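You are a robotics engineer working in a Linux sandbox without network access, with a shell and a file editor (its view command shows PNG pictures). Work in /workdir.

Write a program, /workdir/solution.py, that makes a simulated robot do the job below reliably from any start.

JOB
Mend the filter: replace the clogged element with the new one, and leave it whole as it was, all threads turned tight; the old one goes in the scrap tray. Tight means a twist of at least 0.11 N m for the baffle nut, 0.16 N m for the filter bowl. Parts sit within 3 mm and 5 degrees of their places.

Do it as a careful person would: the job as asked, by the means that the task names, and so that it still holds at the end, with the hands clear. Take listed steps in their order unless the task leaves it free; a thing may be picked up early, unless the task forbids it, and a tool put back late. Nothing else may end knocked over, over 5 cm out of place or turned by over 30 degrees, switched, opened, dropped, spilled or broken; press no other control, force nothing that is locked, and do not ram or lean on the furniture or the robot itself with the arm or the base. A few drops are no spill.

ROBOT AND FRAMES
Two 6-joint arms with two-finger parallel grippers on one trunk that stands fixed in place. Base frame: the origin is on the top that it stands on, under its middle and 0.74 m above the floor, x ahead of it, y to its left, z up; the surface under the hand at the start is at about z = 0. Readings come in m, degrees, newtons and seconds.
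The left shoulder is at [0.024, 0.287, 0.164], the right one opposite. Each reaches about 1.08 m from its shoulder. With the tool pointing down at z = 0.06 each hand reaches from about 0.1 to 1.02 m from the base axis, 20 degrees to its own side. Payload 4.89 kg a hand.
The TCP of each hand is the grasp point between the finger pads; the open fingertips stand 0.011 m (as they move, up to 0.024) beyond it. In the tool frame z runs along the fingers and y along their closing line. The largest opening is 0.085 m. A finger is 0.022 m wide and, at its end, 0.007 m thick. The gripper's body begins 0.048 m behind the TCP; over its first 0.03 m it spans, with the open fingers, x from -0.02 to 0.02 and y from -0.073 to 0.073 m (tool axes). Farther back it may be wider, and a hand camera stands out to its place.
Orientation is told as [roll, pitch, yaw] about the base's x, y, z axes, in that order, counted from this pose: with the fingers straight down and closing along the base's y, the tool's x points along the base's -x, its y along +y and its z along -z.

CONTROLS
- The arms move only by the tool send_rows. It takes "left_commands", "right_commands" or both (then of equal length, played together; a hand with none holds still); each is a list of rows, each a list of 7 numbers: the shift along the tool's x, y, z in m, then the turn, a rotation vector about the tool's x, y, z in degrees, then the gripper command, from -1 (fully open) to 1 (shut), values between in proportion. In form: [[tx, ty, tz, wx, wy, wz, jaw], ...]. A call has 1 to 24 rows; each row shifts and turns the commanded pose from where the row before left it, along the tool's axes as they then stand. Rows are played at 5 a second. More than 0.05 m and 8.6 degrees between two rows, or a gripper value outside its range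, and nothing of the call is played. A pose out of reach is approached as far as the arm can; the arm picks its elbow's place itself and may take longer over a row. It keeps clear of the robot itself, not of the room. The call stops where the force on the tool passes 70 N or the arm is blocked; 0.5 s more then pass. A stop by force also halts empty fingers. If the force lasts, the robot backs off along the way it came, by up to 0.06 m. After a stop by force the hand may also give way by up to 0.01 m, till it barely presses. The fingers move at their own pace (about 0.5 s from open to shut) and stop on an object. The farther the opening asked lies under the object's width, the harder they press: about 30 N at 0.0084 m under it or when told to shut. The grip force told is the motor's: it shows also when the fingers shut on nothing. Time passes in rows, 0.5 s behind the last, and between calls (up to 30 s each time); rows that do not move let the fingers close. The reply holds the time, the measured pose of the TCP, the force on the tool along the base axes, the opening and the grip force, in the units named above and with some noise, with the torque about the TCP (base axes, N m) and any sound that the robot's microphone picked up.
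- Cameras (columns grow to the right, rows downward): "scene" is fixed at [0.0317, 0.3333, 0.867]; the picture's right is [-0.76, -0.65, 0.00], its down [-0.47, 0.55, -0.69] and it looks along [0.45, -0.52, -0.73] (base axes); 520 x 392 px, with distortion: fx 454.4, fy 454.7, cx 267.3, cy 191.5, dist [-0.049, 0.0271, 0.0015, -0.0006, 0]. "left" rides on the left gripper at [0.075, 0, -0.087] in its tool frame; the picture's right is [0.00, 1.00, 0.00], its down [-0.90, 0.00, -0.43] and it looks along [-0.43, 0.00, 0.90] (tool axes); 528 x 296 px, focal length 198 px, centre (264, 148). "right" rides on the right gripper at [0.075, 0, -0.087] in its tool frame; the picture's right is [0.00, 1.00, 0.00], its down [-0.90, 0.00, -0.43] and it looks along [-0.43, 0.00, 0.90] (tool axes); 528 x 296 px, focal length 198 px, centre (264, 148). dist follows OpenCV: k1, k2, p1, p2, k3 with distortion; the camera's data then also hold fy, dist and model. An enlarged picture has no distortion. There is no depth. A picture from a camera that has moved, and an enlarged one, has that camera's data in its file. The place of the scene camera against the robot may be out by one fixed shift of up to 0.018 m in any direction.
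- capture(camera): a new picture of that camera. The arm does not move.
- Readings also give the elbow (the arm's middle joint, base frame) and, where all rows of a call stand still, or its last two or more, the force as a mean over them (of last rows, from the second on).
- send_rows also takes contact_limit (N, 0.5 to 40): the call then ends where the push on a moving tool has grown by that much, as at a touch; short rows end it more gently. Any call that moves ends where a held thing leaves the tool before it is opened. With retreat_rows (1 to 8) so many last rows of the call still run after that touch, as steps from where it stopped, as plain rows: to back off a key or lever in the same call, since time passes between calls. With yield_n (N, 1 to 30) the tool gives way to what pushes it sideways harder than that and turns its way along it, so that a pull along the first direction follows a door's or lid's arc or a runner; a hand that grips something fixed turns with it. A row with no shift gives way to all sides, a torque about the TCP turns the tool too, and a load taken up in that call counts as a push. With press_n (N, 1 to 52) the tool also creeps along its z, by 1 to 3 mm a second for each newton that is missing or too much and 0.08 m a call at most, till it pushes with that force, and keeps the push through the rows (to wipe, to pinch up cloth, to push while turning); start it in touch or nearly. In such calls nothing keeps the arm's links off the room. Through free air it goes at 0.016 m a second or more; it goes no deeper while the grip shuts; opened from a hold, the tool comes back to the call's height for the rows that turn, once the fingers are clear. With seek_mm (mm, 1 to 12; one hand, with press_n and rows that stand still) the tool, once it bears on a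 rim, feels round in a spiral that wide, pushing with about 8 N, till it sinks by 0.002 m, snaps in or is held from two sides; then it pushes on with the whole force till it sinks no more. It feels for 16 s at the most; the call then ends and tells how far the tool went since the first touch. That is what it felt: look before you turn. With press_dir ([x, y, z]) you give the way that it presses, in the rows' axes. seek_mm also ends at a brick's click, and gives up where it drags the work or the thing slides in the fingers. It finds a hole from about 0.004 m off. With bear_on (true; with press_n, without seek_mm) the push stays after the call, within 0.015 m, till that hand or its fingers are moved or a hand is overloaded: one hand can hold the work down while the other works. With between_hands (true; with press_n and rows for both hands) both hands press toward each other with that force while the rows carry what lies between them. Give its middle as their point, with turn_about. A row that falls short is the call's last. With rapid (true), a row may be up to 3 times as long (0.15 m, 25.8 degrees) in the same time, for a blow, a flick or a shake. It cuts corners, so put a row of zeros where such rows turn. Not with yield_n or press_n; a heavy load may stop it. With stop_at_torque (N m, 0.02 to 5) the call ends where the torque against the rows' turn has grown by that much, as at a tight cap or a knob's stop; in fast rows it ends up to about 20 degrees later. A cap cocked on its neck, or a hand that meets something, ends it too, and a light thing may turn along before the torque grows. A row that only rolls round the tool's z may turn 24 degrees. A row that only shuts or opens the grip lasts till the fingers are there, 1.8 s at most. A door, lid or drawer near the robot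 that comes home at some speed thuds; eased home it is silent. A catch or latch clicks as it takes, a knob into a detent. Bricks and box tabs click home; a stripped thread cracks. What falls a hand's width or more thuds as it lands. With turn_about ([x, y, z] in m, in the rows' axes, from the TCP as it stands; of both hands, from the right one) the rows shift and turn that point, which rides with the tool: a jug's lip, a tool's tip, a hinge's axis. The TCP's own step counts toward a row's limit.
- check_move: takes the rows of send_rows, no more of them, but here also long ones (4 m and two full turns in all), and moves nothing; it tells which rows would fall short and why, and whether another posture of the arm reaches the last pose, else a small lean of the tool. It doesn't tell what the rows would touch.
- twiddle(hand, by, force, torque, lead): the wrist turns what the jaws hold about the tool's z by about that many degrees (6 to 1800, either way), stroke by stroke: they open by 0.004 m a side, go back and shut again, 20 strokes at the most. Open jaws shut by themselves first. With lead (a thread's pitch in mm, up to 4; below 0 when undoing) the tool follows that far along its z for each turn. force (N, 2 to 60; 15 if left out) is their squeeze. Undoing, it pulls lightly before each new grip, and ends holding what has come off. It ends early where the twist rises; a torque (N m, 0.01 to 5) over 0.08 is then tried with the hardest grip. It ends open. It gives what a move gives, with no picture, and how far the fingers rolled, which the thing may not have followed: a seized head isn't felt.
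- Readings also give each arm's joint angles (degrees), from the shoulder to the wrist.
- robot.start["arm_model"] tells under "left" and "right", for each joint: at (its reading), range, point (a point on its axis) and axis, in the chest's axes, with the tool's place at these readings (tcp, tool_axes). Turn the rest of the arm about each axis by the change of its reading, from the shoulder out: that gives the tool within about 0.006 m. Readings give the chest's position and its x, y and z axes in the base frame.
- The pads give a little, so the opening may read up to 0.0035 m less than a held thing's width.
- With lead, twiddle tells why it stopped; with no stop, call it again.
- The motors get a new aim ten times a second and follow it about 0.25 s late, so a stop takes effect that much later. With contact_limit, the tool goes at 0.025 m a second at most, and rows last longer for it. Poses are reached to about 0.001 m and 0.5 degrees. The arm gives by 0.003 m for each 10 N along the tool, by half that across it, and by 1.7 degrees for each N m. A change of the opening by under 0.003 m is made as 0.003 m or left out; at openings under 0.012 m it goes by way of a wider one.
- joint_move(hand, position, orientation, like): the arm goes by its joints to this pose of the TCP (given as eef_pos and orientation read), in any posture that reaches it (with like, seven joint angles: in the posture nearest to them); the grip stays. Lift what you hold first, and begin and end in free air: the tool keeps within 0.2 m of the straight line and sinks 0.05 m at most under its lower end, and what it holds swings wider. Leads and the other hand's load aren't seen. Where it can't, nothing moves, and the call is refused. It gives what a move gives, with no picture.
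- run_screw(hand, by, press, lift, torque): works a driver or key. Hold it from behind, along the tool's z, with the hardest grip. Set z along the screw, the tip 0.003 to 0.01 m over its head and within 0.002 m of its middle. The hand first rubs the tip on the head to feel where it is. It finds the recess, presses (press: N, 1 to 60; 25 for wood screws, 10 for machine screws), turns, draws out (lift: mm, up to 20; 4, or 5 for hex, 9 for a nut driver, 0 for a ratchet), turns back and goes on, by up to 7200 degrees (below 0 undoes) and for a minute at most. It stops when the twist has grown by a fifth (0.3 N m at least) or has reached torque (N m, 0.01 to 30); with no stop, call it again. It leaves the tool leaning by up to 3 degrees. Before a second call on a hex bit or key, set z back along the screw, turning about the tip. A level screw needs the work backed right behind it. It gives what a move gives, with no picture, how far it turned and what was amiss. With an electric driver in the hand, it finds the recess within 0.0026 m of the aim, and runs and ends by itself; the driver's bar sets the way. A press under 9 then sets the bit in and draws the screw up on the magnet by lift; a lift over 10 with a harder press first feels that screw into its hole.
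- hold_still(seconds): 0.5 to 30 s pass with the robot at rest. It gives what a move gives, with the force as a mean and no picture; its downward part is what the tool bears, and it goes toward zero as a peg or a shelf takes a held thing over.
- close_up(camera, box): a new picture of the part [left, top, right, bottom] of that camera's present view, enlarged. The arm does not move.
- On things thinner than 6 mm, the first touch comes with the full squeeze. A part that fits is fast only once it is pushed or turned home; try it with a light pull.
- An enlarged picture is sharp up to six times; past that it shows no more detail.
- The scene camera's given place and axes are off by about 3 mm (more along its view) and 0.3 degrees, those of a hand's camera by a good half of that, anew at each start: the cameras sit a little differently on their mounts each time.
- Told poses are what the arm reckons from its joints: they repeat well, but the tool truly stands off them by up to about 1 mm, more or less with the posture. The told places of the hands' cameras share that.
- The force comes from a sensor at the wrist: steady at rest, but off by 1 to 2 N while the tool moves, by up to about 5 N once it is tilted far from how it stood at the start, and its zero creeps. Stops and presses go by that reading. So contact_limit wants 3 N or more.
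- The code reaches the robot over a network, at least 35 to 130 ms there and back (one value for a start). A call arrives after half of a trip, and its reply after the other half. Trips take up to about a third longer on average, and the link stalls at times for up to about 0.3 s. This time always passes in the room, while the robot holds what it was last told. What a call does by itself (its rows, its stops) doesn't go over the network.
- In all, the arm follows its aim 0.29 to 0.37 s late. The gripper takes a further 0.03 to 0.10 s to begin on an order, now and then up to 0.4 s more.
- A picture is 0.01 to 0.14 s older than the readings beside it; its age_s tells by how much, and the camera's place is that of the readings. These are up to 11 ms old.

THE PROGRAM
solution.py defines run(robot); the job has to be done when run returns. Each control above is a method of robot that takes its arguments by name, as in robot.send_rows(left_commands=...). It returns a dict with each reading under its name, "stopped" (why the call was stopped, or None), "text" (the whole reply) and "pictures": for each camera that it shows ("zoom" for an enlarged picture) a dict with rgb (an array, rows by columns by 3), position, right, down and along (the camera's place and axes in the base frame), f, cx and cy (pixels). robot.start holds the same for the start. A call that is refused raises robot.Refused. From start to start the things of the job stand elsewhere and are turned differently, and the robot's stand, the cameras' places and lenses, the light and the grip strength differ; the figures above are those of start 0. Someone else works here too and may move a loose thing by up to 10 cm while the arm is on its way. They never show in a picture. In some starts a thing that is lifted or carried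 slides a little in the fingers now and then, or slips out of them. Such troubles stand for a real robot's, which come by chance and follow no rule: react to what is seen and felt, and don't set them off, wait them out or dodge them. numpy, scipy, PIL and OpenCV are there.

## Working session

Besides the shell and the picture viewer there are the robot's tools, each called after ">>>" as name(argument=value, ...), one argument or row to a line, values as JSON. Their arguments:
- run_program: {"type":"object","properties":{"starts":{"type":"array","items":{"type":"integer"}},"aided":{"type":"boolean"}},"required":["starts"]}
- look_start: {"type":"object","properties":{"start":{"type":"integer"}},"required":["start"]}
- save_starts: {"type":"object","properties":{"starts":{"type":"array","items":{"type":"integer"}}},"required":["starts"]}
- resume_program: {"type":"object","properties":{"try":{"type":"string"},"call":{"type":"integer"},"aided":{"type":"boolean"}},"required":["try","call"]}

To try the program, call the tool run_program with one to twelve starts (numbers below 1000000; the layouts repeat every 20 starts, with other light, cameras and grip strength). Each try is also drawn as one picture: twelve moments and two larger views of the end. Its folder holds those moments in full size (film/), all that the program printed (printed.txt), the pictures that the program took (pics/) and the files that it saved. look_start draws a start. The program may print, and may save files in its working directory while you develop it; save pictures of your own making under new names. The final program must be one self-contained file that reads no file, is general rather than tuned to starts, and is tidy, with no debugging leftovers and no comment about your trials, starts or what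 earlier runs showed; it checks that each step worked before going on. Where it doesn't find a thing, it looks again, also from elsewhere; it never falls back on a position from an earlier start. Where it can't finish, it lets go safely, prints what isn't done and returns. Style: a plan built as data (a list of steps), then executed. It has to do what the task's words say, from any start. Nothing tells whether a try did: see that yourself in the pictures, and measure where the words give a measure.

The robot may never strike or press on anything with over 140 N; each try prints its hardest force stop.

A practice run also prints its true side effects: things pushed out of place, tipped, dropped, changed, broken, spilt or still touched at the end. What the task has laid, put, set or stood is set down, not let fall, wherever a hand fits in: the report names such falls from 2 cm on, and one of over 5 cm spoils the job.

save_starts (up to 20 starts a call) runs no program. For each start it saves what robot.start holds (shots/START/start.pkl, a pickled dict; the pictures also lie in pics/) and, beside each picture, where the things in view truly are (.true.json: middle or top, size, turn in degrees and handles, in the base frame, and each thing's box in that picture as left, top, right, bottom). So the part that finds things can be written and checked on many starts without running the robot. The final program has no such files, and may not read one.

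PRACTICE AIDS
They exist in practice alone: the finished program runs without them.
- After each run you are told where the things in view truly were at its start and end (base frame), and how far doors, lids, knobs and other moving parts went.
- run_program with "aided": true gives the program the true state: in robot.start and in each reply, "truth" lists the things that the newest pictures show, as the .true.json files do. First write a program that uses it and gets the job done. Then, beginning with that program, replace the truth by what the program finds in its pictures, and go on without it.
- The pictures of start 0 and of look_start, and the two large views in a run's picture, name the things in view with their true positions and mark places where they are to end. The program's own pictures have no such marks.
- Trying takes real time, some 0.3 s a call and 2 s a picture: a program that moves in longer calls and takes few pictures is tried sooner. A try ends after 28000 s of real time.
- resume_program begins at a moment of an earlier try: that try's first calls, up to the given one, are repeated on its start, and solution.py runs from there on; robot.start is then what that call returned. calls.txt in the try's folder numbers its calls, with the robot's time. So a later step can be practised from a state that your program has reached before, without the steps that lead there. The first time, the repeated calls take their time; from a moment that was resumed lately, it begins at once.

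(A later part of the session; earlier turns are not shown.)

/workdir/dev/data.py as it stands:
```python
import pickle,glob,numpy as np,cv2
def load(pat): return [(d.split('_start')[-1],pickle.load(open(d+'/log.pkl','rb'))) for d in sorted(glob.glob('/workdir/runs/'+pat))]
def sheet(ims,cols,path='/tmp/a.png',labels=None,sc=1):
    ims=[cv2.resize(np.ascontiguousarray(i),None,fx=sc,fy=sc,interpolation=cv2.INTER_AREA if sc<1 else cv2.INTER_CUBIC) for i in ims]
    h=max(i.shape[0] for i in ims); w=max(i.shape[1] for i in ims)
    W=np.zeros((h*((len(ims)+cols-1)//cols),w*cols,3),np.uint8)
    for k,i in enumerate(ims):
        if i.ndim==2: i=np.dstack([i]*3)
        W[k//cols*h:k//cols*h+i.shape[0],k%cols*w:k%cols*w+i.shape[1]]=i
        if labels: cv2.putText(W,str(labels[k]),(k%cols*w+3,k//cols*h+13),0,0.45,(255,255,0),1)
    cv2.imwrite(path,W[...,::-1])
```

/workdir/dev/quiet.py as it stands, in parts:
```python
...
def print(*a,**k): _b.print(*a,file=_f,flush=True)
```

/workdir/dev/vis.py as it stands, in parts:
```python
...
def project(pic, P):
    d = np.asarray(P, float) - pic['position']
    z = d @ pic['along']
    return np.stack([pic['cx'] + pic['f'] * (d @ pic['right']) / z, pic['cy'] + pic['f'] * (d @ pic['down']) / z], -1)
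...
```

>>> run_program(
  starts=[42,43,44,45,46,47,48,49,50,51,52,53],
  aided=true,
)

```text
start 42: the program ran to its end; ended at 1003 s after 460 calls; force stops 0; side effects: none; picture: runs/016_start42/film.png
truly, at the start (base frame, m): new element middle [0.337, -0.08, 0.018], turned 45.0 degrees; filter bowl middle [0.348, 0.0, 0.081], turned -90.0 degrees; bowl guard middle [0.348, 0.0, 0.065], turned -90.0 degrees; scrap tray top [0.281, 0.171, 0.004], turned -54.0 degrees; filter leaflet middle [0.606, 0.007, 0.133], turned -97.0 degrees; pallet leaflet middle [0.627, -0.45, 0.133], turned -90.0 degrees; pallet plate middle [0.318, -0.25, 0.022], turned -86.0 degrees
truly, at the end (base frame, m): new element middle [0.348, 0.0, 0.063], turned -38.0 degrees; filter bowl middle [0.348, 0.0, 0.081], turned 81.0 degrees; bowl guard middle [0.348, 0.0, 0.066], turned -87.0 degrees; clogged element middle [0.281, 0.171, 0.022], turned -77.0 degrees; scrap tray top [0.281, 0.171, 0.004], turned -54.0 degrees; scrap tray middle [0.281, 0.171, 0.015], turned -54.0 degrees; filter leaflet middle [0.606, 0.007, 0.133], turned -97.0 degrees; pallet plate middle [0.318, -0.25, 0.022], turned -86.0 degrees

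start 43: the program ran to its end; ended at 879 s after 394 calls; force stops 0; side effects: none; picture: runs/016_start43/film.png
truly, at the start (base frame, m): new element middle [0.369, -0.033, 0.018], turned 80.0 degrees; filter bowl middle [0.348, 0.05, 0.081], turned -90.0 degrees; bowl guard middle [0.348, 0.05, 0.065], turned -90.0 degrees; scrap tray top [0.314, 0.212, 0.004], turned -118.0 degrees; pallet leaflet middle [0.627, -0.4, 0.133], turned -90.0 degrees; filter leaflet middle [0.585, 0.133, 0.133], turned -89.0 degrees; pallet plate middle [0.318, -0.2, 0.022], turned -86.0 degrees
truly, at the end (base frame, m): filter bowl middle [0.348, 0.05, 0.081], turned 97.0 degrees; bowl guard middle [0.348, 0.05, 0.066], turned -90.0 degrees; clogged element middle [0.314, 0.211, 0.022], turned -90.0 degrees; scrap tray top [0.314, 0.212, 0.004], turned -118.0 degrees; scrap tray middle [0.314, 0.212, 0.015], turned -118.0 degrees; filter leaflet middle [0.585, 0.133, 0.133], turned -89.0 degrees; pallet plate middle [0.318, -0.2, 0.022], turned -86.0 degrees

start 44: the program ran to its end; ended at 971 s after 431 calls; force stops 0; side effects: none; picture: runs/016_start44/film.png
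truly, at the start (base frame, m): new element middle [0.357, -0.122, 0.018], turned -100.0 degrees; filter bowl middle [0.298, -0.05, 0.081], turned -90.0 degrees; bowl guard middle [0.298, -0.05, 0.065], turned -90.0 degrees; scrap tray top [0.29, 0.158, 0.004], turned -91.0 degrees; filter leaflet middle [0.523, -0.016, 0.133], turned -92.0 degrees; pallet leaflet middle [0.576, -0.5, 0.133], turned -90.0 degrees; scrap tray middle [0.29, 0.158, 0.015], turned -91.0 degrees
truly, at the end (base frame, m): filter bowl middle [0.298, -0.05, 0.081], turned -127.0 degrees; bowl guard middle [0.298, -0.05, 0.066], turned -90.0 degrees; clogged element middle [0.29, 0.158, 0.022], turned -90.0 degrees; scrap tray top [0.29, 0.158, 0.004], turned -91.0 degrees; filter leaflet middle [0.523, -0.016, 0.133], turned -92.0 degrees; scrap tray middle [0.29, 0.158, 0.015], turned -91.0 degrees; pallet plate middle [0.268, -0.3, 0.022], turned -86.0 degrees

start 45: the program ran to its end; ended at 866 s after 396 calls; force stops 0; side effects: none; picture: runs/016_start45/film.png
truly, at the start (base frame, m): new element middle [0.31, -0.116, 0.018], turned -152.0 degrees; filter bowl middle [0.348, -0.05, 0.081], turned -90.0 degrees; bowl guard middle [0.348, -0.05, 0.065], turned -90.0 degrees; scrap tray top [0.203, 0.026, 0.004], turned -94.0 degrees; filter leaflet middle [0.543, 0.023, 0.133], turned -99.0 degrees; pallet leaflet middle [0.626, -0.5, 0.133], turned -90.0 degrees; pallet plate middle [0.318, -0.3, 0.022], turned -86.0 degrees
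truly, at the end (base frame, m): new element middle [0.348, -0.05, 0.063], turned 148.0 degrees; filter bowl middle [0.348, -0.05, 0.081], turned -86.0 degrees; bowl guard middle [0.348, -0.05, 0.066], turned -90.0 degrees; filter leaflet middle [0.543, 0.023, 0.133], turned -99.0 degrees; scrap tray middle [0.203, 0.026, 0.015], turned -94.0 degrees; pallet plate middle [0.318, -0.3, 0.022], turned -86.0 degrees

start 46: the program ran to its end; ended at 956 s after 398 calls; force stops 0; side effects: none; picture: runs/016_start46/film.png
truly, at the start (base frame, m): new element middle [0.204, -0.042, 0.018], turned -61.0 degrees; filter bowl middle [0.348, 0.05, 0.081], turned -90.0 degrees; bowl guard middle [0.348, 0.05, 0.065], turned -90.0 degrees; scrap tray top [0.233, 0.123, 0.004], turned -109.0 degrees; filter leaflet middle [0.535, 0.135, 0.133], turned -99.0 degrees; pallet plate middle [0.318, -0.2, 0.022], turned -86.0 degrees
truly, at the end (base frame, m): filter bowl middle [0.348, 0.05, 0.081], turned -145.0 degrees; bowl guard middle [0.348, 0.05, 0.066], turned -90.0 degrees; clogged element middle [0.233, 0.123, 0.022], turned -90.0 degrees; scrap tray top [0.233, 0.123, 0.004], turned -109.0 degrees; filter leaflet middle [0.535, 0.135, 0.133], turned -99.0 degrees; scrap tray middle [0.233, 0.123, 0.015], turned -109.0 degrees; pallet plate middle [0.318, -0.2, 0.022], turned -86.0 degrees

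start 47: the program ran to its end; ended at 869 s after 398 calls; force stops 0; side effects: none; picture: runs/016_start47/film.png
truly, at the start (base frame, m): new element middle [0.239, -0.183, 0.018], turned -17.0 degrees; filter bowl middle [0.298, -0.05, 0.081], turned -90.0 degrees; bowl guard middle [0.298, -0.05, 0.065], turned -90.0 degrees; scrap tray top [0.263, 0.162, 0.004], turned -64.0 degrees; filter leaflet middle [0.501, -0.056, 0.133], turned -91.0 degrees; pallet leaflet middle [0.576, -0.5, 0.133], turned -90.0 degrees; pallet plate middle [0.268, -0.3, 0.022], turned -86.0 degrees; scrap tray middle [0.263, 0.162, 0.015], turned -64.0 degrees
truly, at the end (base frame, m): filter bowl middle [0.298, -0.05, 0.081], turned -86.0 degrees; bowl guard middle [0.298, -0.05, 0.066], turned -90.0 degrees; clogged element middle [0.263, 0.162, 0.022], turned -90.0 degrees; scrap tray top [0.263, 0.162, 0.004], turned -64.0 degrees; filter leaflet middle [0.501, -0.056, 0.133], turned -91.0 degrees; scrap tray middle [0.263, 0.162, 0.015], turned -64.0 degrees; pallet plate middle [0.268, -0.3, 0.022], turned -86.0 degrees

start 48: the program ran to its end; ended at 863 s after 385 calls; force stops 0; side effects: none; picture: runs/016_start48/film.png
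truly, at the start (base frame, m): new element middle [0.322, 0.015, 0.018], turned 64.0 degrees; filter bowl middle [0.298, -0.05, 0.081], turned -90.0 degrees; bowl guard middle [0.298, -0.05, 0.065], turned -90.0 degrees; scrap tray top [0.144, 0.053, 0.004], turned -101.0 degrees; pallet leaflet middle [0.577, -0.5, 0.133], turned -90.0 degrees; filter leaflet middle [0.521, -0.009, 0.133], turned -99.0 degrees; pallet plate middle [0.268, -0.3, 0.022], turned -86.0 degrees
truly, at the end (base frame, m): filter bowl middle [0.298, -0.05, 0.081], turned -84.0 degrees; bowl guard middle [0.298, -0.05, 0.066], turned -90.0 degrees; clogged element middle [0.145, 0.053, 0.022], turned -90.0 degrees; scrap tray top [0.144, 0.053, 0.004], turned -101.0 degrees; filter leaflet middle [0.521, -0.009, 0.133], turned -99.0 degrees; scrap tray middle [0.144, 0.053, 0.015], turned -101.0 degrees; pallet plate middle [0.268, -0.3, 0.022], turned -86.0 degrees

start 49: the program ran to its end; ended at 912 s after 404 calls; force stops 0; side effects: none; picture: runs/016_start49/film.png
truly, at the start (base frame, m): new element middle [0.304, -0.117, 0.018], turned 106.0 degrees; filter bowl middle [0.348, -0.05, 0.081], turned -90.0 degrees; bowl guard middle [0.348, -0.05, 0.065], turned -90.0 degrees; scrap tray top [0.26, 0.1, 0.004], turned -109.0 degrees; filter leaflet middle [0.563, 0.066, 0.133], turned -88.0 degrees; pallet leaflet middle [0.626, -0.5, 0.133], turned -90.0 degrees; pallet plate middle [0.318, -0.3, 0.022], turned -86.0 degrees; scrap tray middle [0.26, 0.1, 0.015], turned -109.0 degrees
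truly, at the end (base frame, m): filter bowl middle [0.348, -0.05, 0.081], turned 94.0 degrees; bowl guard middle [0.348, -0.05, 0.066], turned -90.0 degrees; clogged element middle [0.261, 0.1, 0.022], turned -90.0 degrees; scrap tray top [0.26, 0.1, 0.004], turned -109.0 degrees; scrap tray middle [0.26, 0.1, 0.015], turned -109.0 degrees; filter leaflet middle [0.563, 0.066, 0.133], turned -88.0 degrees; pallet plate middle [0.318, -0.3, 0.022], turned -86.0 degrees

start 50: the program ran to its end; ended at 932 s after 405 calls; force stops 0; side effects: none; picture: runs/016_start50/film.png
truly, at the start (base frame, m): new element middle [0.28, -0.129, 0.018], turned 62.0 degrees; filter bowl middle [0.298, -0.05, 0.081], turned -90.0 degrees; bowl guard middle [0.298, -0.05, 0.065], turned -90.0 degrees; filter leaflet middle [0.487, -0.018, 0.133], turned -92.0 degrees; pallet leaflet middle [0.576, -0.5, 0.133], turned -90.0 degrees
truly, at the end (base frame, m): filter bowl middle [0.298, -0.05, 0.081], turned -121.0 degrees; bowl guard middle [0.298, -0.05, 0.066], turned -90.0 degrees; filter leaflet middle [0.487, -0.018, 0.133], turned -92.0 degrees; scrap tray middle [0.134, 0.066, 0.015], turned -101.0 degrees; pallet plate middle [0.268, -0.3, 0.022], turned -86.0 degrees

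start 51: the program ran to its end; ended at 275 s after 108 calls; force stops 0; side effects: none; picture: runs/016_start51/film.png
truly, at the start (base frame, m): new element middle [0.238, -0.071, 0.018], turned 97.0 degrees; filter bowl middle [0.348, 0.0, 0.081], turned -90.0 degrees; bowl guard middle [0.348, 0.0, 0.065], turned -90.0 degrees; scrap tray top [0.381, 0.191, 0.004], turned -87.0 degrees; filter leaflet middle [0.577, 0.05, 0.133], turned -81.0 degrees; pallet leaflet middle [0.627, -0.45, 0.133], turned -90.0 degrees; pallet plate middle [0.318, -0.25, 0.022], turned -86.0 degrees; scrap tray middle [0.381, 0.191, 0.015], turned -87.0 degrees
truly, at the end (base frame, m): new element middle [0.238, -0.071, 0.018], turned 97.0 degrees; baffle nut middle [0.348, 0.0, 0.088], turned -90.0 degrees; filter bowl middle [0.26, 0.056, 0.024], turned -159.0 degrees; bowl guard middle [0.215, 0.03, 0.029], turned -86.0 degrees; clogged element middle [0.348, 0.0, 0.063], turned -90.0 degrees; scrap tray top [0.381, 0.191, 0.004], turned -87.0 degrees; scrap tray middle [0.381, 0.191, 0.015], turned -87.0 degrees; filter leaflet middle [0.577, 0.05, 0.133], turned -81.0 degrees

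start 52: the program ran to its end; ended at 864 s after 391 calls; force stops 0; side effects: none; picture: runs/016_start52/film.png
truly, at the start (base frame, m): new element middle [0.235, -0.091, 0.018], turned 55.0 degrees; filter bowl middle [0.348, 0.0, 0.081], turned -90.0 degrees; bowl guard middle [0.348, 0.0, 0.065], turned -90.0 degrees; scrap tray top [0.259, 0.171, 0.004], turned -102.0 degrees; filter leaflet middle [0.577, 0.103, 0.133], turned -89.0 degrees; pallet leaflet middle [0.627, -0.45, 0.133], turned -90.0 degrees; pallet plate middle [0.318, -0.25, 0.022], turned -86.0 degrees
truly, at the end (base frame, m): filter bowl middle [0.348, 0.0, 0.081], turned 95.0 degrees; bowl guard middle [0.348, 0.0, 0.066], turned -90.0 degrees; clogged element middle [0.259, 0.171, 0.022], turned -90.0 degrees; scrap tray top [0.259, 0.171, 0.004], turned -102.0 degrees; scrap tray middle [0.259, 0.171, 0.015], turned -102.0 degrees; filter leaflet middle [0.577, 0.103, 0.133], turned -89.0 degrees; pallet plate middle [0.318, -0.25, 0.022], turned -86.0 degrees

start 53: the program ran to its end; ended at 921 s after 405 calls; force stops 0; side effects: none; picture: runs/016_start53/film.png
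truly, at the start (base frame, m): new element middle [0.277, -0.137, 0.018], turned 135.0 degrees; filter bowl middle [0.298, -0.05, 0.081], turned -90.0 degrees; bowl guard middle [0.298, -0.05, 0.065], turned -90.0 degrees; filter leaflet middle [0.499, 0.076, 0.133], turned -95.0 degrees; pallet leaflet middle [0.576, -0.5, 0.133], turned -90.0 degrees
truly, at the end (base frame, m): filter bowl middle [0.298, -0.05, 0.081], turned -119.0 degrees; bowl guard middle [0.298, -0.05, 0.066], turned -90.0 degrees; clogged element middle [0.267, 0.106, 0.022], turned -90.0 degrees; scrap tray top [0.267, 0.105, 0.004], turned -109.0 degrees; scrap tray middle [0.267, 0.105, 0.015], turned -109.0 degrees; filter leaflet middle [0.499, 0.076, 0.133], turned -95.0 degrees; pallet plate middle [0.268, -0.3, 0.022], turned -86.0 degrees
```

```bash
cd /workdir/runs; for d in 016_start*; do echo == $d; grep -A3 -E 'LOST' $d/trace.txt | cut -c1-200; grep -E 'MOVED|MISS|GAVE|FINISHED|short|sound' $d/trace.txt | cut -c1-150|head -8; done
```

```text
== 016_start42
LOST filter bowl [ 0.3465 -0.0018  0.1589]
lost filter bowl 252.4 op 0.0728 rel (array([  1.5,   1.8, -71.9]), 0, 70.0, [0.348, 0.0, 0.087])
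lost2 filter bowl 256.9 op 0.0847 rel (array([   2. ,    1.8, -172.9]), 0, 70.0, [0.348, 0.0, 0.087])
    {'name': 'filter bowl', 'centre': [0.348, 0.0, 0.087], 'size': [0.049, 0.049, 0.089], 'yaw': 70.0, 'tilt': 0, 'foot_top_z': [0.042, 0.131]}
--
LOST bowl guard [ 0.2199 -0.0301  0.1167]
lost bowl guard 959.7 op 0.0 rel (array([ -6.9,   8.1, -87.7]), 0, -87.0, [0.213, -0.022, 0.029])
lost2 bowl guard 964.4 op 0.0851 rel (array([  -7. ,    7.9, -230.5]), 0, -87.0, [0.213, -0.022, 0.029])
    {'name': 'bowl guard', 'centre': [0.213, -0.022, 0.029], 'size': [0.057, 0.057, 0.058], 'yaw': -87.0, 'tilt': 0, 'foot_top_z': [0.0, 0.058]}
MOVED baffle nut
FINISHED 1002.7
== 016_start43
FINISHED 879.0
== 016_start44
LOST new element [ 0.3219 -0.0792  0.1437]
lost new element 578.6 op 0.0 rel (array([  89.1, -209.8, -125.7]), 0, -48.0, [0.411, -0.289, 0.018])
lost2 new element 583.2 op 0.0852 rel (array([  89.4, -210.1, -242.5]), 0, -48.0, [0.411, -0.289, 0.018])
    {'name': 'new element', 'centre': [0.411, -0.289, 0.018], 'size': [0.03, 0.03, 0.036], 'yaw': -48.0, 'tilt': 0, 'foot_top_z': [0.0, 0.036]}
FINISHED 971.2
== 016_start45
FINISHED 865.4
== 016_start46
FINISHED 956.3
== 016_start47
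FINISHED 868.6
== 016_start48
FINISHED 862.8
== 016_start49
FINISHED 911.9
== 016_start50
FINISHED 932.0
== 016_start51
LOST filter bowl [0.2498 0.1201 0.1593]
lost filter bowl 271.2 op 0.0407 rel (array([  10.2,  -64.1, -135.3]), 90, -159.0, [0.26, 0.056, 0.024])
lost2 filter bowl 275.1 op 0.0848 rel (array([  10.4,  -64. , -236.6]), 90, -159.0, [0.26, 0.056, 0.024])
    {'name': 'filter bowl', 'centre': [0.26, 0.056, 0.024], 'size': [0.049, 0.049, 0.089], 'yaw': -159.0, 'tilt': 90, 'foot_top_z': [-0.01, 0.059]}
GAVE UP
== 016_start52
FINISHED 863.9
== 016_start53
FINISHED 920.7
```

```bash
cd /workdir/runs; grep -B14 -A1 -E 'LOST' 016_start42/trace.txt | cut -c1-420; echo; grep -B6 -A1 LOST 016_start44/trace.txt | cut -c1-250; echo;  grep -B9 -A1 LOST 016_start51/trace.txt | cut -c1-420; cat 016_start44/printed.txt | tail -5 | cut -c1-500; grep -n -B3 -A3 'left the tool' 016_start44/calls.txt | cut -c1-250
```

```text
lift bowl guard 49.1 op 0.0568 rel (array([ -0.1,   0.6, -20.3]), 0, -90.0, [0.348, 0.001, 0.16])
carry bowl guard 51.0 op 0.0568 rel (array([  0.2,   0.4, -20.9]), 0, -94.0, [0.221, -0.03, 0.159])
low bowl guard 57.9 op 0.0568 rel (array([  0.4,   0.2, -20.9]), 0, -94.0, [0.22, -0.03, 0.039])
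   touch True 0.0019
touch bowl guard 59.8 op 0.0568 rel (array([  0. ,  -0.2, -20.9]), 0, -94.0, [0.22, -0.03, 0.029])
left bowl guard 64.7 op 0.0847 rel (array([  -0.4,    0.6, -160.7]), 0, -94.0, [0.22, -0.03, 0.029])
over filter bowl 87.0 op 0.0847 rel (array([  -0.4,    0.8, -108.4]), 0, -90.0, [0.348, 0.0, 0.081])
near filter bowl 90.2 op 0.0801 rel (array([ -0.4,   0.3, -88.4]), 0, -90.0, [0.348, 0.0, 0.081])
grip filter bowl 97.0 op 0.0488 rel (array([-0.3,  0.2, -9. ]), 0, -90.0, [0.348, 0.0, 0.081])
twiddle {'by': -1800, 'force': 30, 'lead': -2} None ['t: 161.4', 'right_eef_pos: [0.3482, 0.0001, 0.0949]', 'right_orientation: [0.8, 0.5, -168.7]', 'right_force: [0.2, 0.2, -0.2]', 'right_mean force: [0.13, 0.31, -0.26]', 'right_wrist_torque: [-0.03, 0.02, -0.01]', 'right_opening: 0.0728', 'right_grasp_force: 0.2', 'right_joint angles: [40.8, 11.6, 0.0, 116.9, 128.5, 91.0, -150.5]', 'fingers rolled: -731.0', 'stroke
twiddle {'by': -1800, 'force': 30, 'lead': -2} None ['t: 225.0', 'right_eef_pos: [0.3473, 0.0007, 0.0993]', 'right_orientation: [0.8, 0.4, -167.3]', 'right_force: [0.1, 0.2, 0.3]', 'right_mean force: [0.27, 0.11, 0.4]', 'right_wrist_torque: [-0.03, 0.02, 0.0]', 'right_opening: 0.0728', 'right_grasp_force: 0.1', 'right_joint angles: [40.9, 11.2, 0.0, 116.5, 127.6, 90.9, -151.9]', 'fingers rolled: -541.0', 'strokes: 6'
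twiddle {'by': -1800, 'force': 30, 'lead': -2} it turns too hard, or the strokes slip, at about 1.20 N m ['t: 248.1', 'right_eef_pos: [0.3465, -0.0011, 0.1006]', 'right_orientation: [-0.6, 0.5, 36.2]', 'right_force: [0.5, 0.2, 0.0]', 'right_mean force: [0.21, -0.04, 0.05]', 'right_wrist_torque: [-0.03, 0.07, 0.01]', 'right_opening: 0.0728', 'right_grasp_force: 0.1', 'right_joint angles: [40.6, 10.9, 0.0, 116.4, 126.9
off filter bowl 249.0 op 0.0728 rel (array([  1.5,   1.2, -13.6]), 0, 70.0, [0.348, 0.0, 0.087])
spot (0.512159642249063, array([0.17, 0.06, 0.  ]), 0.0729563014098701)
LOST filter bowl [ 0.3465 -0.0018  0.1589]
lost filter bowl 252.4 op 0.0728 rel (array([  1.5,   1.8, -71.9]), 0, 70.0, [0.348, 0.0, 0.087])
--
grip filter bowl 830.9 op 0.0473 rel (array([ 0. , -0.3, -8.8]), 0, 75.0, [0.178, 0.06, 0.045])
lift filter bowl 835.2 op 0.0473 rel (array([-0.2,  0. , -9. ]), 0, 75.0, [0.178, 0.06, 0.155])
carry filter bowl 837.5 op 0.0473 rel (array([ 0.7, -0.3, -8.9]), 0, 75.0, [0.349, -0.001, 0.155])
low filter bowl 841.5 op 0.0473 rel (array([-0.1,  0.1, -8.8]), 0, 75.0, [0.348, 0.0, 0.153])
   touch True 0.0
touch filter bowl 847.3 op 0.0473 rel (array([ 0.2,  0.1, -9. ]), 0, 75.0, [0.348, 0.0, 0.087])
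twiddle {'by': 1800, 'force': 15, 'lead': 2, 'torque': 0.28} None ['t: 914.1', 'right_eef_pos: [0.3482, -0.0005, 0.0913]', 'right_orientation: [0.4, -0.5, -109.3]', 'right_force: [0.2, -0.4, 0.4]', 'right_mean force: [-0.02, -0.31, 0.32]', 'right_wrist_torque: [0.05, 0.02, 0.01]', 'right_opening: 0.0704', 'right_grasp_force: 0.0', 'right_joint angles: [40.5, 11.9, 0.0, 117.0, 128.6, 90.6, 149.8]', 'fingers rolled: 10
twiddle {'by': 1800, 'force': 15, 'lead': 2, 'torque': 0.28} the twist at the wrist rose to the torque asked for ['t: 939.1', 'right_eef_pos: [0.3481, 0.0, 0.0916]', 'right_orientation: [-0.5, -0.8, -17.4]', 'right_force: [0.1, 0.0, 0.1]', 'right_mean force: [0.03, 0.07, 0.18]', 'right_wrist_torque: [0.01, 0.0, 0.0]', 'right_opening: 0.0704', 'right_grasp_force: 0.0', 'right_joint angles: [40.8, 11.9, 0.0, 117.0, 128
tight filter bowl 939.1 op 0.0704 rel (array([ -0.1,   0. , -10.6]), 0, 81.0, [0.348, 0.0, 0.081])
left filter bowl 944.0 op 0.0851 rel (array([   0.1,    0.3, -109.5]), 0, 81.0, [0.348, 0.0, 0.081])
over bowl guard 946.7 op 0.0851 rel (array([   0. ,   -0.1, -161.3]), 0, -94.0, [0.22, -0.03, 0.029])
near bowl guard 950.2 op 0.0851 rel (array([ -0.1,  -0.1, -74.4]), 0, -94.0, [0.22, -0.03, 0.029])
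grip bowl guard 956.3 op 0.0568 rel (array([ -0.1,  -0.1, -18.9]), 0, -94.0, [0.22, -0.03, 0.029])
   STOP stopped in row 6 (right hand): the held thing left the tool; the commanded pose is now the measured one [ 0.2199 -0.0301  0.1167]
LOST bowl guard [ 0.2199 -0.0301  0.1167]
lost bowl guard 959.7 op 0.0 rel (array([ -6.9,   8.1, -87.7]), 0, -87.0, [0.213, -0.022, 0.029])

left clogged element 538.3 op 0.0848 rel (array([   0.3,    0. , -168.3]), 0, -90.0, [0.29, 0.158, 0.022])
over new element 563.1 op 0.0848 rel (array([   0.8,    0.3, -171.2]), 0, -100.0, [0.357, -0.122, 0.018])
near new element 566.7 op 0.05 rel (array([  0.9,   0.3, -63.1]), 0, -100.0, [0.357, -0.122, 0.018])
grip new element 572.8 op 0.0292 rel (array([ -0.1,  -0.4, -21.1]), 1, -99.0, [0.357, -0.122, 0.018])
lift new element 577.1 op 0.0292 rel (array([  0.2,   0.3, -21.1]), 1, -99.0, [0.357, -0.122, 0.123])
   STOP stopped in row 5 (right hand): the held thing left the tool; the commanded pose is now the measured one [ 0.3219 -0.0792  0.1437]
LOST new element [ 0.3219 -0.0792  0.1437]
lost new element 578.6 op 0.0 rel (array([  89.1, -209.8, -125.7]), 0, -48.0, [0.411, -0.289, 0.018])

near filter bowl 79.7 op 0.08 rel (array([  0.1,  -0.5, -88.7]), 0, -90.0, [0.348, 0.0, 0.081])
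grip filter bowl 87.5 op 0.0487 rel (array([-0.3,  0.4, -9.7]), 0, -90.0, [0.348, 0.0, 0.081])
twiddle {'by': -1800, 'force': 30, 'lead': -2} None ['t: 162.5', 'right_eef_pos: [0.3479, -0.0007, 0.0969]', 'right_orientation: [-0.7, 0.0, -170.0]', 'right_force: [0.1, 0.4, 0.1]', 'right_mean force: [0.25, 0.64, -0.31]', 'right_wrist_torque: [-0.05, 0.03, 0.0]', 'right_opening: 0.0729', 'right_grasp_force: 0.1', 'right_joint angles: [39.9, 11.0, 0.0, 117.3, 128.6, 89.3, -150.0]', 'fingers rolled: -911.0', 'strokes
twiddle {'by': -1800, 'force': 30, 'lead': -2} None ['t: 230.9', 'right_eef_pos: [0.3474, -0.0006, 0.101]', 'right_orientation: [0.2, -0.5, 79.2]', 'right_force: [0.0, 0.1, -0.2]', 'right_mean force: [0.31, 0.03, -0.21]', 'right_wrist_torque: [0.0, -0.01, 0.0]', 'right_opening: 0.0729', 'right_grasp_force: 0.0', 'right_joint angles: [40.0, 10.6, 0.0, 116.9, 127.8, 89.6, -39.2]', 'fingers rolled: -419.0', 'strokes: 7'
twiddle {'by': -1800, 'force': 30, 'lead': -2} it has come off its thread and is still held ['t: 261.8', 'right_eef_pos: [0.3463, -0.0008, 0.1087]', 'right_orientation: [-0.3, -0.1, -171.5]', 'right_force: [0.4, 1.0, -1.4]', 'right_wrist_torque: [-0.12, 0.06, -0.01]', 'right_opening: 0.0473', 'right_grasp_force: 33.4', 'right_joint angles: [40.2, 9.9, 0.0, 116.4, 126.3, 89.6, -148.3]', 'fingers rolled: -291.0', 'stro
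off filter bowl 262.6 op 0.0473 rel (array([  1.7,   0.8, -15.6]), 1, -67.0, [0.348, 0.0, 0.093])
spot (0.4937510547956, array([0.25, 0.12, 0.  ]), 0.06486832980505147)
lift filter bowl 265.6 op 0.0473 rel (array([  1.8,   0.7, -16.1]), 0, -67.0, [0.348, 0.0, 0.143])
   STOP stopped in row 24 (right hand): the held thing left the tool; the commanded pose is now the measured one [0.2498 0.1201 0.1593]
LOST filter bowl [0.2498 0.1201 0.1593]
lost filter bowl 271.2 op 0.0407 rel (array([  10.2,  -64.1, -135.3]), 90, -159.0, [0.26, 0.056, 0.024])
```

```bash
cd /workdir/dev; cat > v3.py <<'E'
import re,glob,numpy as np
for d in sorted(glob.glob('/workdir/runs/01[46]_start*')):
    g=None
    for l in open(d+'/trace.txt'):
        m=re.match(r'(grip|off|lift|carry|low|touch) ([a-z ]+) [\d.]+ op ([\d.]+) rel \(array\(\[(.*?)\]\), (\d+)',l)
        if not m: continue
        v=np.array([float(x) for x in m[4].split(',')])
        if m[1] in('grip','off'): g=(v,int(m[5]),m[1])
        elif np.abs(v-g[0]).max()>1.8 or int(m[5])>1: print(d[-2:],m[1],m[2],m[3],g,v,m[5])
        if m[1]=='off' and (np.abs(v[:2]).max()>1.3 or int(m[5])>1): print(d[-2:],'OFF',m[2],m[3],v,m[5])
    print(d[-2:],[ (re.search(r'roll\w*\D*(\d+)',l) or [0,0])[1] for l in open(d+'/trace.txt') if l.startswith('twiddle')], [l.split()[1][0]+l.split()[2] for l in open(d+'/trace.txt') if l.startswith('   touch')])
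E
python3 v3.py
```

```text
40 ['721', '540', '900', '900', '540', '1020', '1080', '82', '1020', '39'] ['T0.0001', 'T0.0014', 'T0.0008', 'T-0.0003', 'T0.0', 'T0.0007', 'T0.0005', 'T0.0015']
41 touch filter bowl 0.0488 (array([  0.7,  -0.5, -10.6]), 0, 'off') [ -1.4  -0.3 -10.9] 1
41 ['901', '360', '900', '900', '540', '1020', '900', '236'] ['T0.0005', 'T0.0019', 'T-0.001', 'T-0.0003', 'T-0.0007', 'T0.0009']
42 OFF filter bowl 0.0728 [  1.5   1.2 -13.6] 0
42 lift filter bowl 0.0473 (array([-0.7,  0.3, -9.3]), 0, 'grip') [ -0.4   0.4 -21.4] 0
42 carry filter bowl 0.0473 (array([-0.7,  0.3, -9.3]), 0, 'grip') [  0.    0.1 -21. ] 11
42 low filter bowl 0.0473 (array([-0.7,  0.3, -9.3]), 0, 'grip') [  0.    0.1 -21. ] 11
42 touch filter bowl 0.0473 (array([-0.7,  0.3, -9.3]), 0, 'grip') [  0.5   0.4 -21.1] 11
42 ['731', '541', '23', '911', '720', '540', '1010', '900', '250', '1010', '66'] ['T0.0019', 'T0.0151', 'T-0.0004', 'T-0.0005', 'T0.0', 'T-0.0001', 'T0.0', 'T0.0006']
43 ['741', '360', '920', '720', '540', '1010', '900', '258', '1010', '79'] ['T0.0001', 'T0.0038', 'T0.0', 'T-0.0003', 'T-0.0004', 'T0.0006', 'T0.0002', 'T0.0008']
44 carry filter bowl 0.0476 (array([ -1.3,  -0.2, -14. ]), 1, 'off') [  2.2   0.  -14.7] 1
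44 low filter bowl 0.0476 (array([ -1.3,  -0.2, -14. ]), 1, 'off') [  2.2   0.  -14.8] 1
44 touch filter bowl 0.0476 (array([ -1.3,  -0.2, -14. ]), 1, 'off') [  2.2   0.  -14.5] 0
44 ['731', '617', '280', '910', '720', '540', '1010', '900', '254', '1010', '61'] ['T-0.0007', 'T0.0055', 'T0.0008', 'T0.0013', 'T0.0003', 'T0.0012', 'T0.0006', 'T0.0007']
45 low filter bowl 0.0493 (array([  1. ,   0.6, -12.7]), 1, 'off') [ -0.9  -0.1 -13. ] 1
45 ['731', '540', '910', '900', '360', '1020', '1080', '82', '1020', '39'] ['T0.0004', 'T0.0038', 'T-0.0004', 'T-0.0', 'T0.0005', 'T-0.0001', 'T0.0006', 'T0.0008']
46 ['741', '616', '280', '741', '720', '720', '1010', '900', '256', '1010', '78'] ['T0.0002', 'T0.0036', 'T0.0003', 'T-0.0001', 'T0.0297', 'T0.0004', 'T0.0007', 'T0.0008']
47 ['911', '360', '910', '900', '360', '1010', '1080', '69', '1010', '62'] ['T0.0006', 'T0.0017', 'T-0.0009', 'T0.0005', 'T0.0004', 'T0.0011', 'T0.001', 'T0.0019']
48 lift filter bowl 0.0491 (array([ 0.3, -0.4, -9.3]), 0, 'grip') [ -0.5  -0.2 -11.2] 1
48 ['731', '540', '910', '900', '360', '1010', '900', '253', '1010', '67'] ['T0.0003', 'T0.002', 'T-0.001', 'T-0.0005', 'T0.0001', 'T-0.0003', 'T0.0021', 'T0.0013']
49 OFF filter bowl 0.0486 [ -2.1   0.3 -11.8] 0
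49 carry filter bowl 0.0486 (array([ -2.1,   0.3, -11.8]), 0, 'off') [  0.4   0.  -12.3] 1
49 low filter bowl 0.0486 (array([ -2.1,   0.3, -11.8]), 0, 'off') [  0.3   0.9 -12.4] 1
49 touch filter bowl 0.0486 (array([ -2.1,   0.3, -11.8]), 0, 'off') [  0.4   0.9 -11.9] 0
49 ['731', '720', '910', '900', '360', '1020', '900', '239', '1020', '38'] ['T0.0005', 'T0.0029', 'T-0.0009', 'T0.0009', 'T0.0005', 'T0.0011', 'T0.0003', 'T0.0019']
50 ['731', '618', '280', '910', '900', '360', '1010', '1080', '81', '1010', '61'] ['T0.0', 'T0.0046', 'T0.0012', 'T0.0001', 'T0.001', 'T0.0007', 'T0.0', 'T0.0015']
51 OFF filter bowl 0.0473 [  1.7   0.8 -15.6] 1
51 ['911', '419', '291'] ['T-0.0005']
52 ['731', '360', '910', '900', '360', '1010', '900', '253', '1010', '80'] ['T-0.0008', 'T0.0013', 'T-0.0012', 'T0.0003', 'T0.0009', 'T0.0004', 'T0.0016', 'T0.0006']
53 ['731', '541', '911', '720', '540', '1010', '900', '251', '1010', '66'] ['T0.0006', 'T0.0035', 'T0.0002', 'T0.0003', 'T0.0297', 'T0.0013', 'T0.0008', 'T0.0019']
```

```bash
cd /workdir/dev; cat > p_geom.py <<'E'
"""Replace the element of the air filter with the right hand and its camera."""
import cv2
import numpy as np
from scipy import ndimage
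from scipy.spatial.transform import Rotation

UP = np.array([0.0, 0.0, 1.0])
FINGERS_DOWN = np.diag([-1.0, 1.0, -1.0])
WIDEST = 0.085


class Trouble(Exception):
    """A step that cannot be finished."""


# ---------------------------------------------------------------- geometry

def unit(v):
    return v / np.maximum(np.linalg.norm(v, axis=-1, keepdims=True), 1e-12)


def turned(vector):
    return Rotation.from_rotvec(vector).as_matrix()


def tool_axes(yaw, lean=0.0, roll=0.0):
    return Rotation.from_euler("xyz", [roll, lean, yaw], degrees=True).as_matrix() @ FINGERS_DOWN


def at_height(point, z):
    return np.array([point[0], point[1], z])


def apart(a, b):
    """Level distance between points."""
    return np.linalg.norm((np.asarray(a) - b)[..., :2], axis=-1)


def direction(tilt, heading):
    tilt, heading = np.radians([tilt, heading])
    return np.array([np.sin(tilt) * np.cos(heading), np.sin(tilt) * np.sin(heading), np.cos(tilt)])


def tilt_of(axis):
    return np.degrees(np.arccos(np.clip(axis[2], -1, 1)))


def frame_about(axis):
    side = unit(np.cross(UP if abs(axis[2]) < 0.9 else [0.0, 1.0, 0.0], axis))
    return np.stack([side, np.cross(axis, side), axis], axis=1)


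def grid(*ticks):
    return np.stack(np.meshgrid(*ticks, indexing="ij"), axis=-1)


class Shape:
    """A body of revolution about its middle. The section is a list of corners
    (radius in mm, height in mm, shows as a line), outward along the bottom first."""

    CELLS = 4000

    def __init__(self, section):
        section = np.array(section, float)
        corners = section[:, :2] / 1000
        self.radius, self.height = corners.max(axis=0)
        self.solid = np.zeros((int(self.height * self.CELLS) + 4, int(self.radius * self.CELLS) + 4), np.uint8)
        cv2.fillPoly(self.solid, [np.round(corners * self.CELLS + [0, 1]).astype(np.int32)], 1)
        self.solid = cv2.erode(self.solid, np.ones((3, 3), np.uint8))
        self.corners = corners - [0, self.height / 2]
        rings = []
        for a, b, sharp in zip(self.corners, np.roll(self.corners, -1, axis=0), np.roll(section[:, 2], -1)):
            if a[0] > 0 or b[0] > 0:
                normal = unit(np.array([b[1] - a[1], a[0] - b[0]]))
                shares = np.linspace(0, 1, int(np.linalg.norm(b - a) / 0.002) + 2)
                rings += [[*(a + t * (b - a)), *normal, sharp * (t == 1)] for t in shares]
        self.rings = np.array(rings)

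    def depth_below(self, axis):
        """How far the lowest point lies under the middle."""
        return np.max(self.corners[:, 0] * np.hypot(axis[0], axis[1]) - self.corners[:, 1] * axis[2])

    def hidden(self, points, eye):
        path = points[:, None] + unit(eye - points)[:, None] * np.arange(0.001, 0.08, 0.001)[:, None]
        rows = np.round((path[..., 2] + self.height / 2) * self.CELLS + 1).astype(int)
        columns = np.round(np.hypot(path[..., 0], path[..., 1]) * self.CELLS).astype(int)
        last_row, last_column = np.array(self.solid.shape) - 1
        return self.solid[rows.clip(0, last_row), columns.clip(0, last_column)].any(axis=1)

    def outline(self, middle, axis, eye):
        """Points on the edges seen from the eye, each with the normal of the plane through edge and eye."""
        frame = frame_about(axis)
        eye = (eye - middle) @ frame
        r, z, out, up, sharp = self.rings.T
        angles = np.linspace(0, 2 * np.pi, 60, endpoint=False)
        spokes = np.stack([np.cos(angles), np.sin(angles), 0 * angles], axis=1)
        facing = out[:, None] * (spokes @ eye - r[:, None]) + (up * (eye[2] - z))[:, None] > 0
        following = np.roll(facing, -1, axis=0)
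        i, j = np.nonzero((r[:, None] > 0) & ((facing != following) | (facing & (sharp[:, None] > 0))))
        points = spokes[j] * r[i, None] + UP * z[i, None]
        normals = unit(np.cross(np.cross(UP, spokes[j]), eye - points))
        grazing = (r - up * (eye[2] - z) / np.maximum(out, 1e-6)) / max(np.hypot(eye[0], eye[1]), 1e-6)
        k = np.nonzero((np.abs(grazing) < 1) & (out > 0.1))[0]
        for side in (-1, 1):
            angles = np.arctan2(eye[1], eye[0]) + side * np.arccos(grazing[k])
            spokes = np.stack([np.cos(angles), np.sin(angles), 0 * angles], axis=1)
            points = np.vstack([points, spokes * r[k, None] + UP * z[k, None]])
            normals = np.vstack([normals, spokes * out[k, None] + UP * up[k, None]])
        seen = ~self.hidden(points, eye)
        return points[seen] @ frame.T + middle, normals[seen] @ frame.T

E
cat > p_view.py <<'E'

# ---------------------------------------------------------------- pictures

def sample(image, pixels):
    """Values of an image at (column, row) places of any array shape."""
    flat = pixels.reshape(-1, 2).astype(np.float32)
    padded = np.resize(flat, (-(-len(flat) // 1000), 1000, 2)) - 0.5
    values = cv2.remap(image, padded, None, cv2.INTER_LINEAR, borderMode=cv2.BORDER_REPLICATE)
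    return values.reshape(-1, *image.shape[2:])[:len(flat)].reshape(pixels.shape[:-1] + image.shape[2:])


class View:
    """A picture of the hand camera, with the pose of the hand that took it."""

    def __init__(self, picture, tcp, axes, opening, mount):
        self.told_eye = np.array(picture["position"], float)
        self.told_axes = np.array([picture["right"], picture["down"], picture["along"]], float).T
        self.focal, self.centre = picture["f"], np.array([picture["cx"], picture["cy"]], float)
        self.rgb = np.asarray(picture["rgb"], np.float32)
        self.size = np.array(self.rgb.shape[1::-1])
        self.tcp, self.tool, self.opening = tcp, axes, opening
        red, green, blue = np.moveaxis(np.log(cv2.GaussianBlur(self.rgb, (0, 0), 0.7) + 15), 2, 0)
        self.tones = np.dstack([green, 2 * (red - green), 2 * (blue - green)])
        self.remount(mount)

    def remount(self, mount):
        """Apply the camera's shift and turn on its mount."""
        self.eye = self.told_eye + self.told_axes @ mount[:3]
        self.axes = self.told_axes @ turned(mount[3:])

    def project(self, points):
        local = (points - self.eye) @ self.axes
        return self.centre + self.focal * local[..., :2] / np.maximum(local[..., 2:], 1e-3)

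    def shows(self, points, behind_too=False):
        """Which points are in the picture and not covered by the hand (or backed by it)."""
        pixels = self.project(points)
        clear = ((pixels > 3) & (pixels < self.size - 3)).all(axis=-1)
        eye, ray = (self.eye - self.tcp) @ self.tool, (points - self.eye) @ self.tool
        for x in (0.012, 0.0, -0.012):
            share = (x - eye[0]) / np.minimum(ray[..., 0], -1e-6)
            beside = np.abs(eye[1] + share * ray[..., 1]) - self.opening / 2
            z = eye[2] + share * ray[..., 2]
            tip = fingertip(self.opening) + 0.002 - 0.8 * np.maximum(beside - 0.012, 0)
            clear &= ~(((share < 1) | behind_too) & ((z < -0.04) | ((beside > -0.0005) & (z < tip))))
        return clear

    def across(self, points, normals, offsets):
        """Strength of the edge at these offsets (m) along the normals."""
        depth = (points - self.eye) @ self.axes[:, 2]
        flat = (normals @ self.axes)[:, :2]
        length = np.linalg.norm(flat, axis=1, keepdims=True)
        way = flat / length
        pixels = self.project(points)[:, None] + (way * self.focal / depth[:, None] / length)[:, None] * offsets[:, None]
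        change = sum(sample(self.tones, pixels + way[:, None] + slide) - sample(self.tones, pixels - way[:, None] + slide)
                     for slide in (way[:, None, ::-1] * [1, -1], way[:, None, ::-1] * [-1, 1]))
        return np.linalg.norm(change, axis=-1) / 2


def fingertip(opening):
    """How far the fingers reach beyond the TCP."""
    return 0.024 - 0.013 * (opening / WIDEST) ** 3


def edge_points(shape, middle, axis, view, dark, cover):
    points, normals = shape.outline(middle, axis, view.eye)
    keep = view.shows(points, behind_too=dark)
    if cover:
        other, place = cover
        keep &= ~other.hidden(points - place, view.eye - place)
    return points[keep], normals[keep]


def fit(shape, middle, axis, views, loose, reach=0.002, dark=False, cover=None, mount=None):
    """Pull a shape's outline onto the edges in the views. `loose` tells how far the pose may be
    out (x, y, z in m, two tilts in radians); with `mount`, the camera's mount is fitted too, in place.
    Gives the middle, the axis, and the share of the outline that lies on an edge."""
    spread = np.array([*loose, *([0.002] * 3 + [0.004] * 3 if mount is not None else [])]) + 1e-9
    moved = np.concatenate([np.zeros(5), mount if mount is not None else []])
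    support = 0.0
    for window in reach * np.array([1, 1, 0.7, 0.5, 0.35, 0.25, 0, 0]):
        rows, gaps, weights = [], [], []
        for view in views:
            points, normals = edge_points(shape, middle, axis, view, dark, cover)
            if not len(points):
                continue
            pixel = np.linalg.norm(middle - view.eye) / view.focal
            width = max(window, 0.0005, 1.5 * pixel)
            offsets = np.linspace(-1.5 * width, 1.5 * width, 31)
            strength = view.across(points, normals, offsets)
            left, peak, right = strength[:, :-2], strength[:, 1:-1], strength[:, 2:]
            merit = np.sqrt(peak) * np.exp(-0.5 * (offsets[1:-1] / width) ** 2) * ((peak >= left) & (peak > right))
            best = (np.arange(len(points)), merit.argmax(axis=1))
            nudge = (right - left)[best] / np.maximum((4 * peak - 2 * left - 2 * right)[best], 1e-6)
            gap = offsets[1:-1][best[1]] + nudge.clip(-0.5, 0.5) * (offsets[1] - offsets[0])
            clarity = (merit[best] > 0) * np.clip(peak[best] / 0.08 - 0.5, 0, 1)
            columns = [normals, np.cross(points - middle, normals) @ frame_about(axis)[:, :2]]
            if mount is not None:
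                columns += [-normals @ view.axes, -np.cross(points - view.eye, normals) @ view.axes]
            rows.append(np.hstack(columns))
            gaps.append(gap)
            weights.append(clarity / (1 + (gap / (0.6 * width)) ** 2) ** 2)
        if sum(map(len, gaps)) < 20:
            return middle, axis, 0.0
        rows, gaps, weights = np.vstack(rows) * spread / 0.001, np.concatenate(gaps) / 0.001, np.concatenate(weights)
        step = spread * np.linalg.solve((rows.T * weights) @ rows + np.eye(len(spread)),
                                        (rows.T * weights) @ gaps - moved / spread)
        moved += step
        middle, axis = middle + step[:3], turned(frame_about(axis)[:, :2] @ step[3:5]) @ axis
        support = weights.mean()
        if mount is not None:
            mount[:] = moved[5:]
            for view in views:
                view.remount(mount)
    return middle, axis, support

E
cat > dv.py <<'E'
import pickle,glob,sys,time
for _f in ('p_geom.py','p_view.py'): exec(open('/workdir/dev/'+_f).read())
np.set_printoptions(legacy="1.25", suppress=True, linewidth=200, precision=4)
from data import sheet
def logs(pat):
    for d in sorted(glob.glob('/workdir/runs/'+pat)): yield d.split('_start')[-1],pickle.load(open(d+'/log.pkl','rb'))
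def V(e,mount=np.zeros(6),key='zoom'):
    return View(e[key] if key in e else e['pic'],e['p'],tool_axes(e['a'][2],e['a'][1],e['a'][0]),e['opening'],mount)
def T(e,n):
    for t in e['truth']:
        if t['name']==n and 'centre' in t: return t
def over(view,items,sc=2,dark=False,cover=None):
    im=cv2.resize(view.rgb.astype(np.uint8),None,fx=sc,fy=sc,interpolation=cv2.INTER_CUBIC)
    for sh,m,a in items:
        P,M=edge_points(sh,m,a,view,dark,cover)
        for u,v in view.project(P): cv2.circle(im,(int(round(u*sc-.5)),int(round(v*sc-.5))),1,(0,255,0),-1)
    return im
def dome(r, z0, h, r1, n=8):
    return [(r1+(r-r1) * np.cos(t), z0 + h * np.sin(t), 0) for t in np.linspace(0, np.pi/2, n)]
def mk_bowl(r=24.3,z0=62,h=18,r1=4.5,nr=4.6): return Shape([(0, 0, 0), (r, 0, 1), *dome(r,z0,h,r1), (nr,z0+h,1), (nr, 89, 0), (0, 89, 0)])
def mk_nut(r=17,t=3,k=11.7,h=15): return Shape([(0,0,0),(r,0,1),(r,t,0),(k,t,0),(k,h,0),(0,h,0)])
def mk_tube(ri,ro,h,c=0): return Shape([(ri,0,1),(ro,0,1),(ro,h,1),(ri,h,1)])
E
cat > v4.py <<'E'
from dv import *
ims=[]
B=mk_bowl();N=mk_nut()
for s,log in logs('016_start4[2-7]'):
    F=np.array(T(log[5],'filter bowl')['centre'])*[1,1,0]
    for tag,sh,z,dark in (('Fbowl',B,0.0805,False),('Fnut',N,0.0885,True)):
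        mount=np.zeros(6); vs=[V(e) for e in log if e['tag']==tag]; t=time.time()
        m,a,q=fit(sh,F+[0,0,z],UP,vs,[.003,.003,0,0,0],reach=0.003,mount=mount,dark=dark)
        print(s,tag,(m-F)*1000,round(q,2),mount*1000,round(time.time()-t,2))
        if s in('42','43'): ims+=[over(v,[(sh,m,a)],dark=dark) for v in vs[:2]]
sheet(ims,2,sc=0.8)
E
python3 v4.py
```

```text
42 Fbowl [ 1.5835 -0.9402 80.5   ] 0.51 [ 0.5901  1.523   2.4418 -0.4619 -0.2208 -0.3136] 0.09
42 Fnut [ 1.3337 -0.8681 88.5   ] 0.63 [ 0.5241  1.5333 -2.7712 -1.2222  0.2068 -0.0802] 0.06
43 Fbowl [ 0.699  -1.0863 80.5   ] 0.53 [ 0.6164  0.8486  6.7467 -0.4275  0.5275  0.0241] 0.08
43 Fnut [ 0.6978 -0.9407 88.5   ] 0.66 [ 0.7052  0.8583  2.1322 -0.5547  0.3312 -0.0806] 0.05
44 Fbowl [ 1.2751  0.454  80.5   ] 0.53 [-0.2436  0.8536  2.7857  0.3123 -0.1596 -0.0203] 0.09
44 Fnut [ 1.1813  0.5041 88.5   ] 0.65 [-0.1366  0.7803 -1.8788 -0.7432 -0.1454 -0.0329] 0.05
45 Fbowl [ 0.6091 -1.4716 80.5   ] 0.55 [ 0.0693  1.3618  3.9492 -0.1095 -1.0737 -0.5459] 0.09
45 Fnut [ 0.5825 -1.3555 88.5   ] 0.65 [-0.0647  1.3156 -0.2319 -0.8533 -0.1408 -0.0542] 0.05
46 Fbowl [ 0.6065 -1.2185 80.5   ] 0.52 [ 0.529   0.0707  3.1676  1.7132  0.2109 -0.0764] 0.09
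46 Fnut [ 0.6604 -1.1458 88.5   ] 0.68 [ 0.4832 -0.0555 -1.5322 -0.3018  0.2598 -0.034 ] 0.06
47 Fbowl [-0.3553 -0.8738 80.5   ] 0.53 [ 1.094  -0.1064  4.2852  0.366  -0.4962 -0.6319] 0.09
47 Fnut [-0.3743 -0.9031 88.5   ] 0.67 [ 0.9743 -0.091   0.0701 -0.1067  0.4352 -0.1213] 0.05
```

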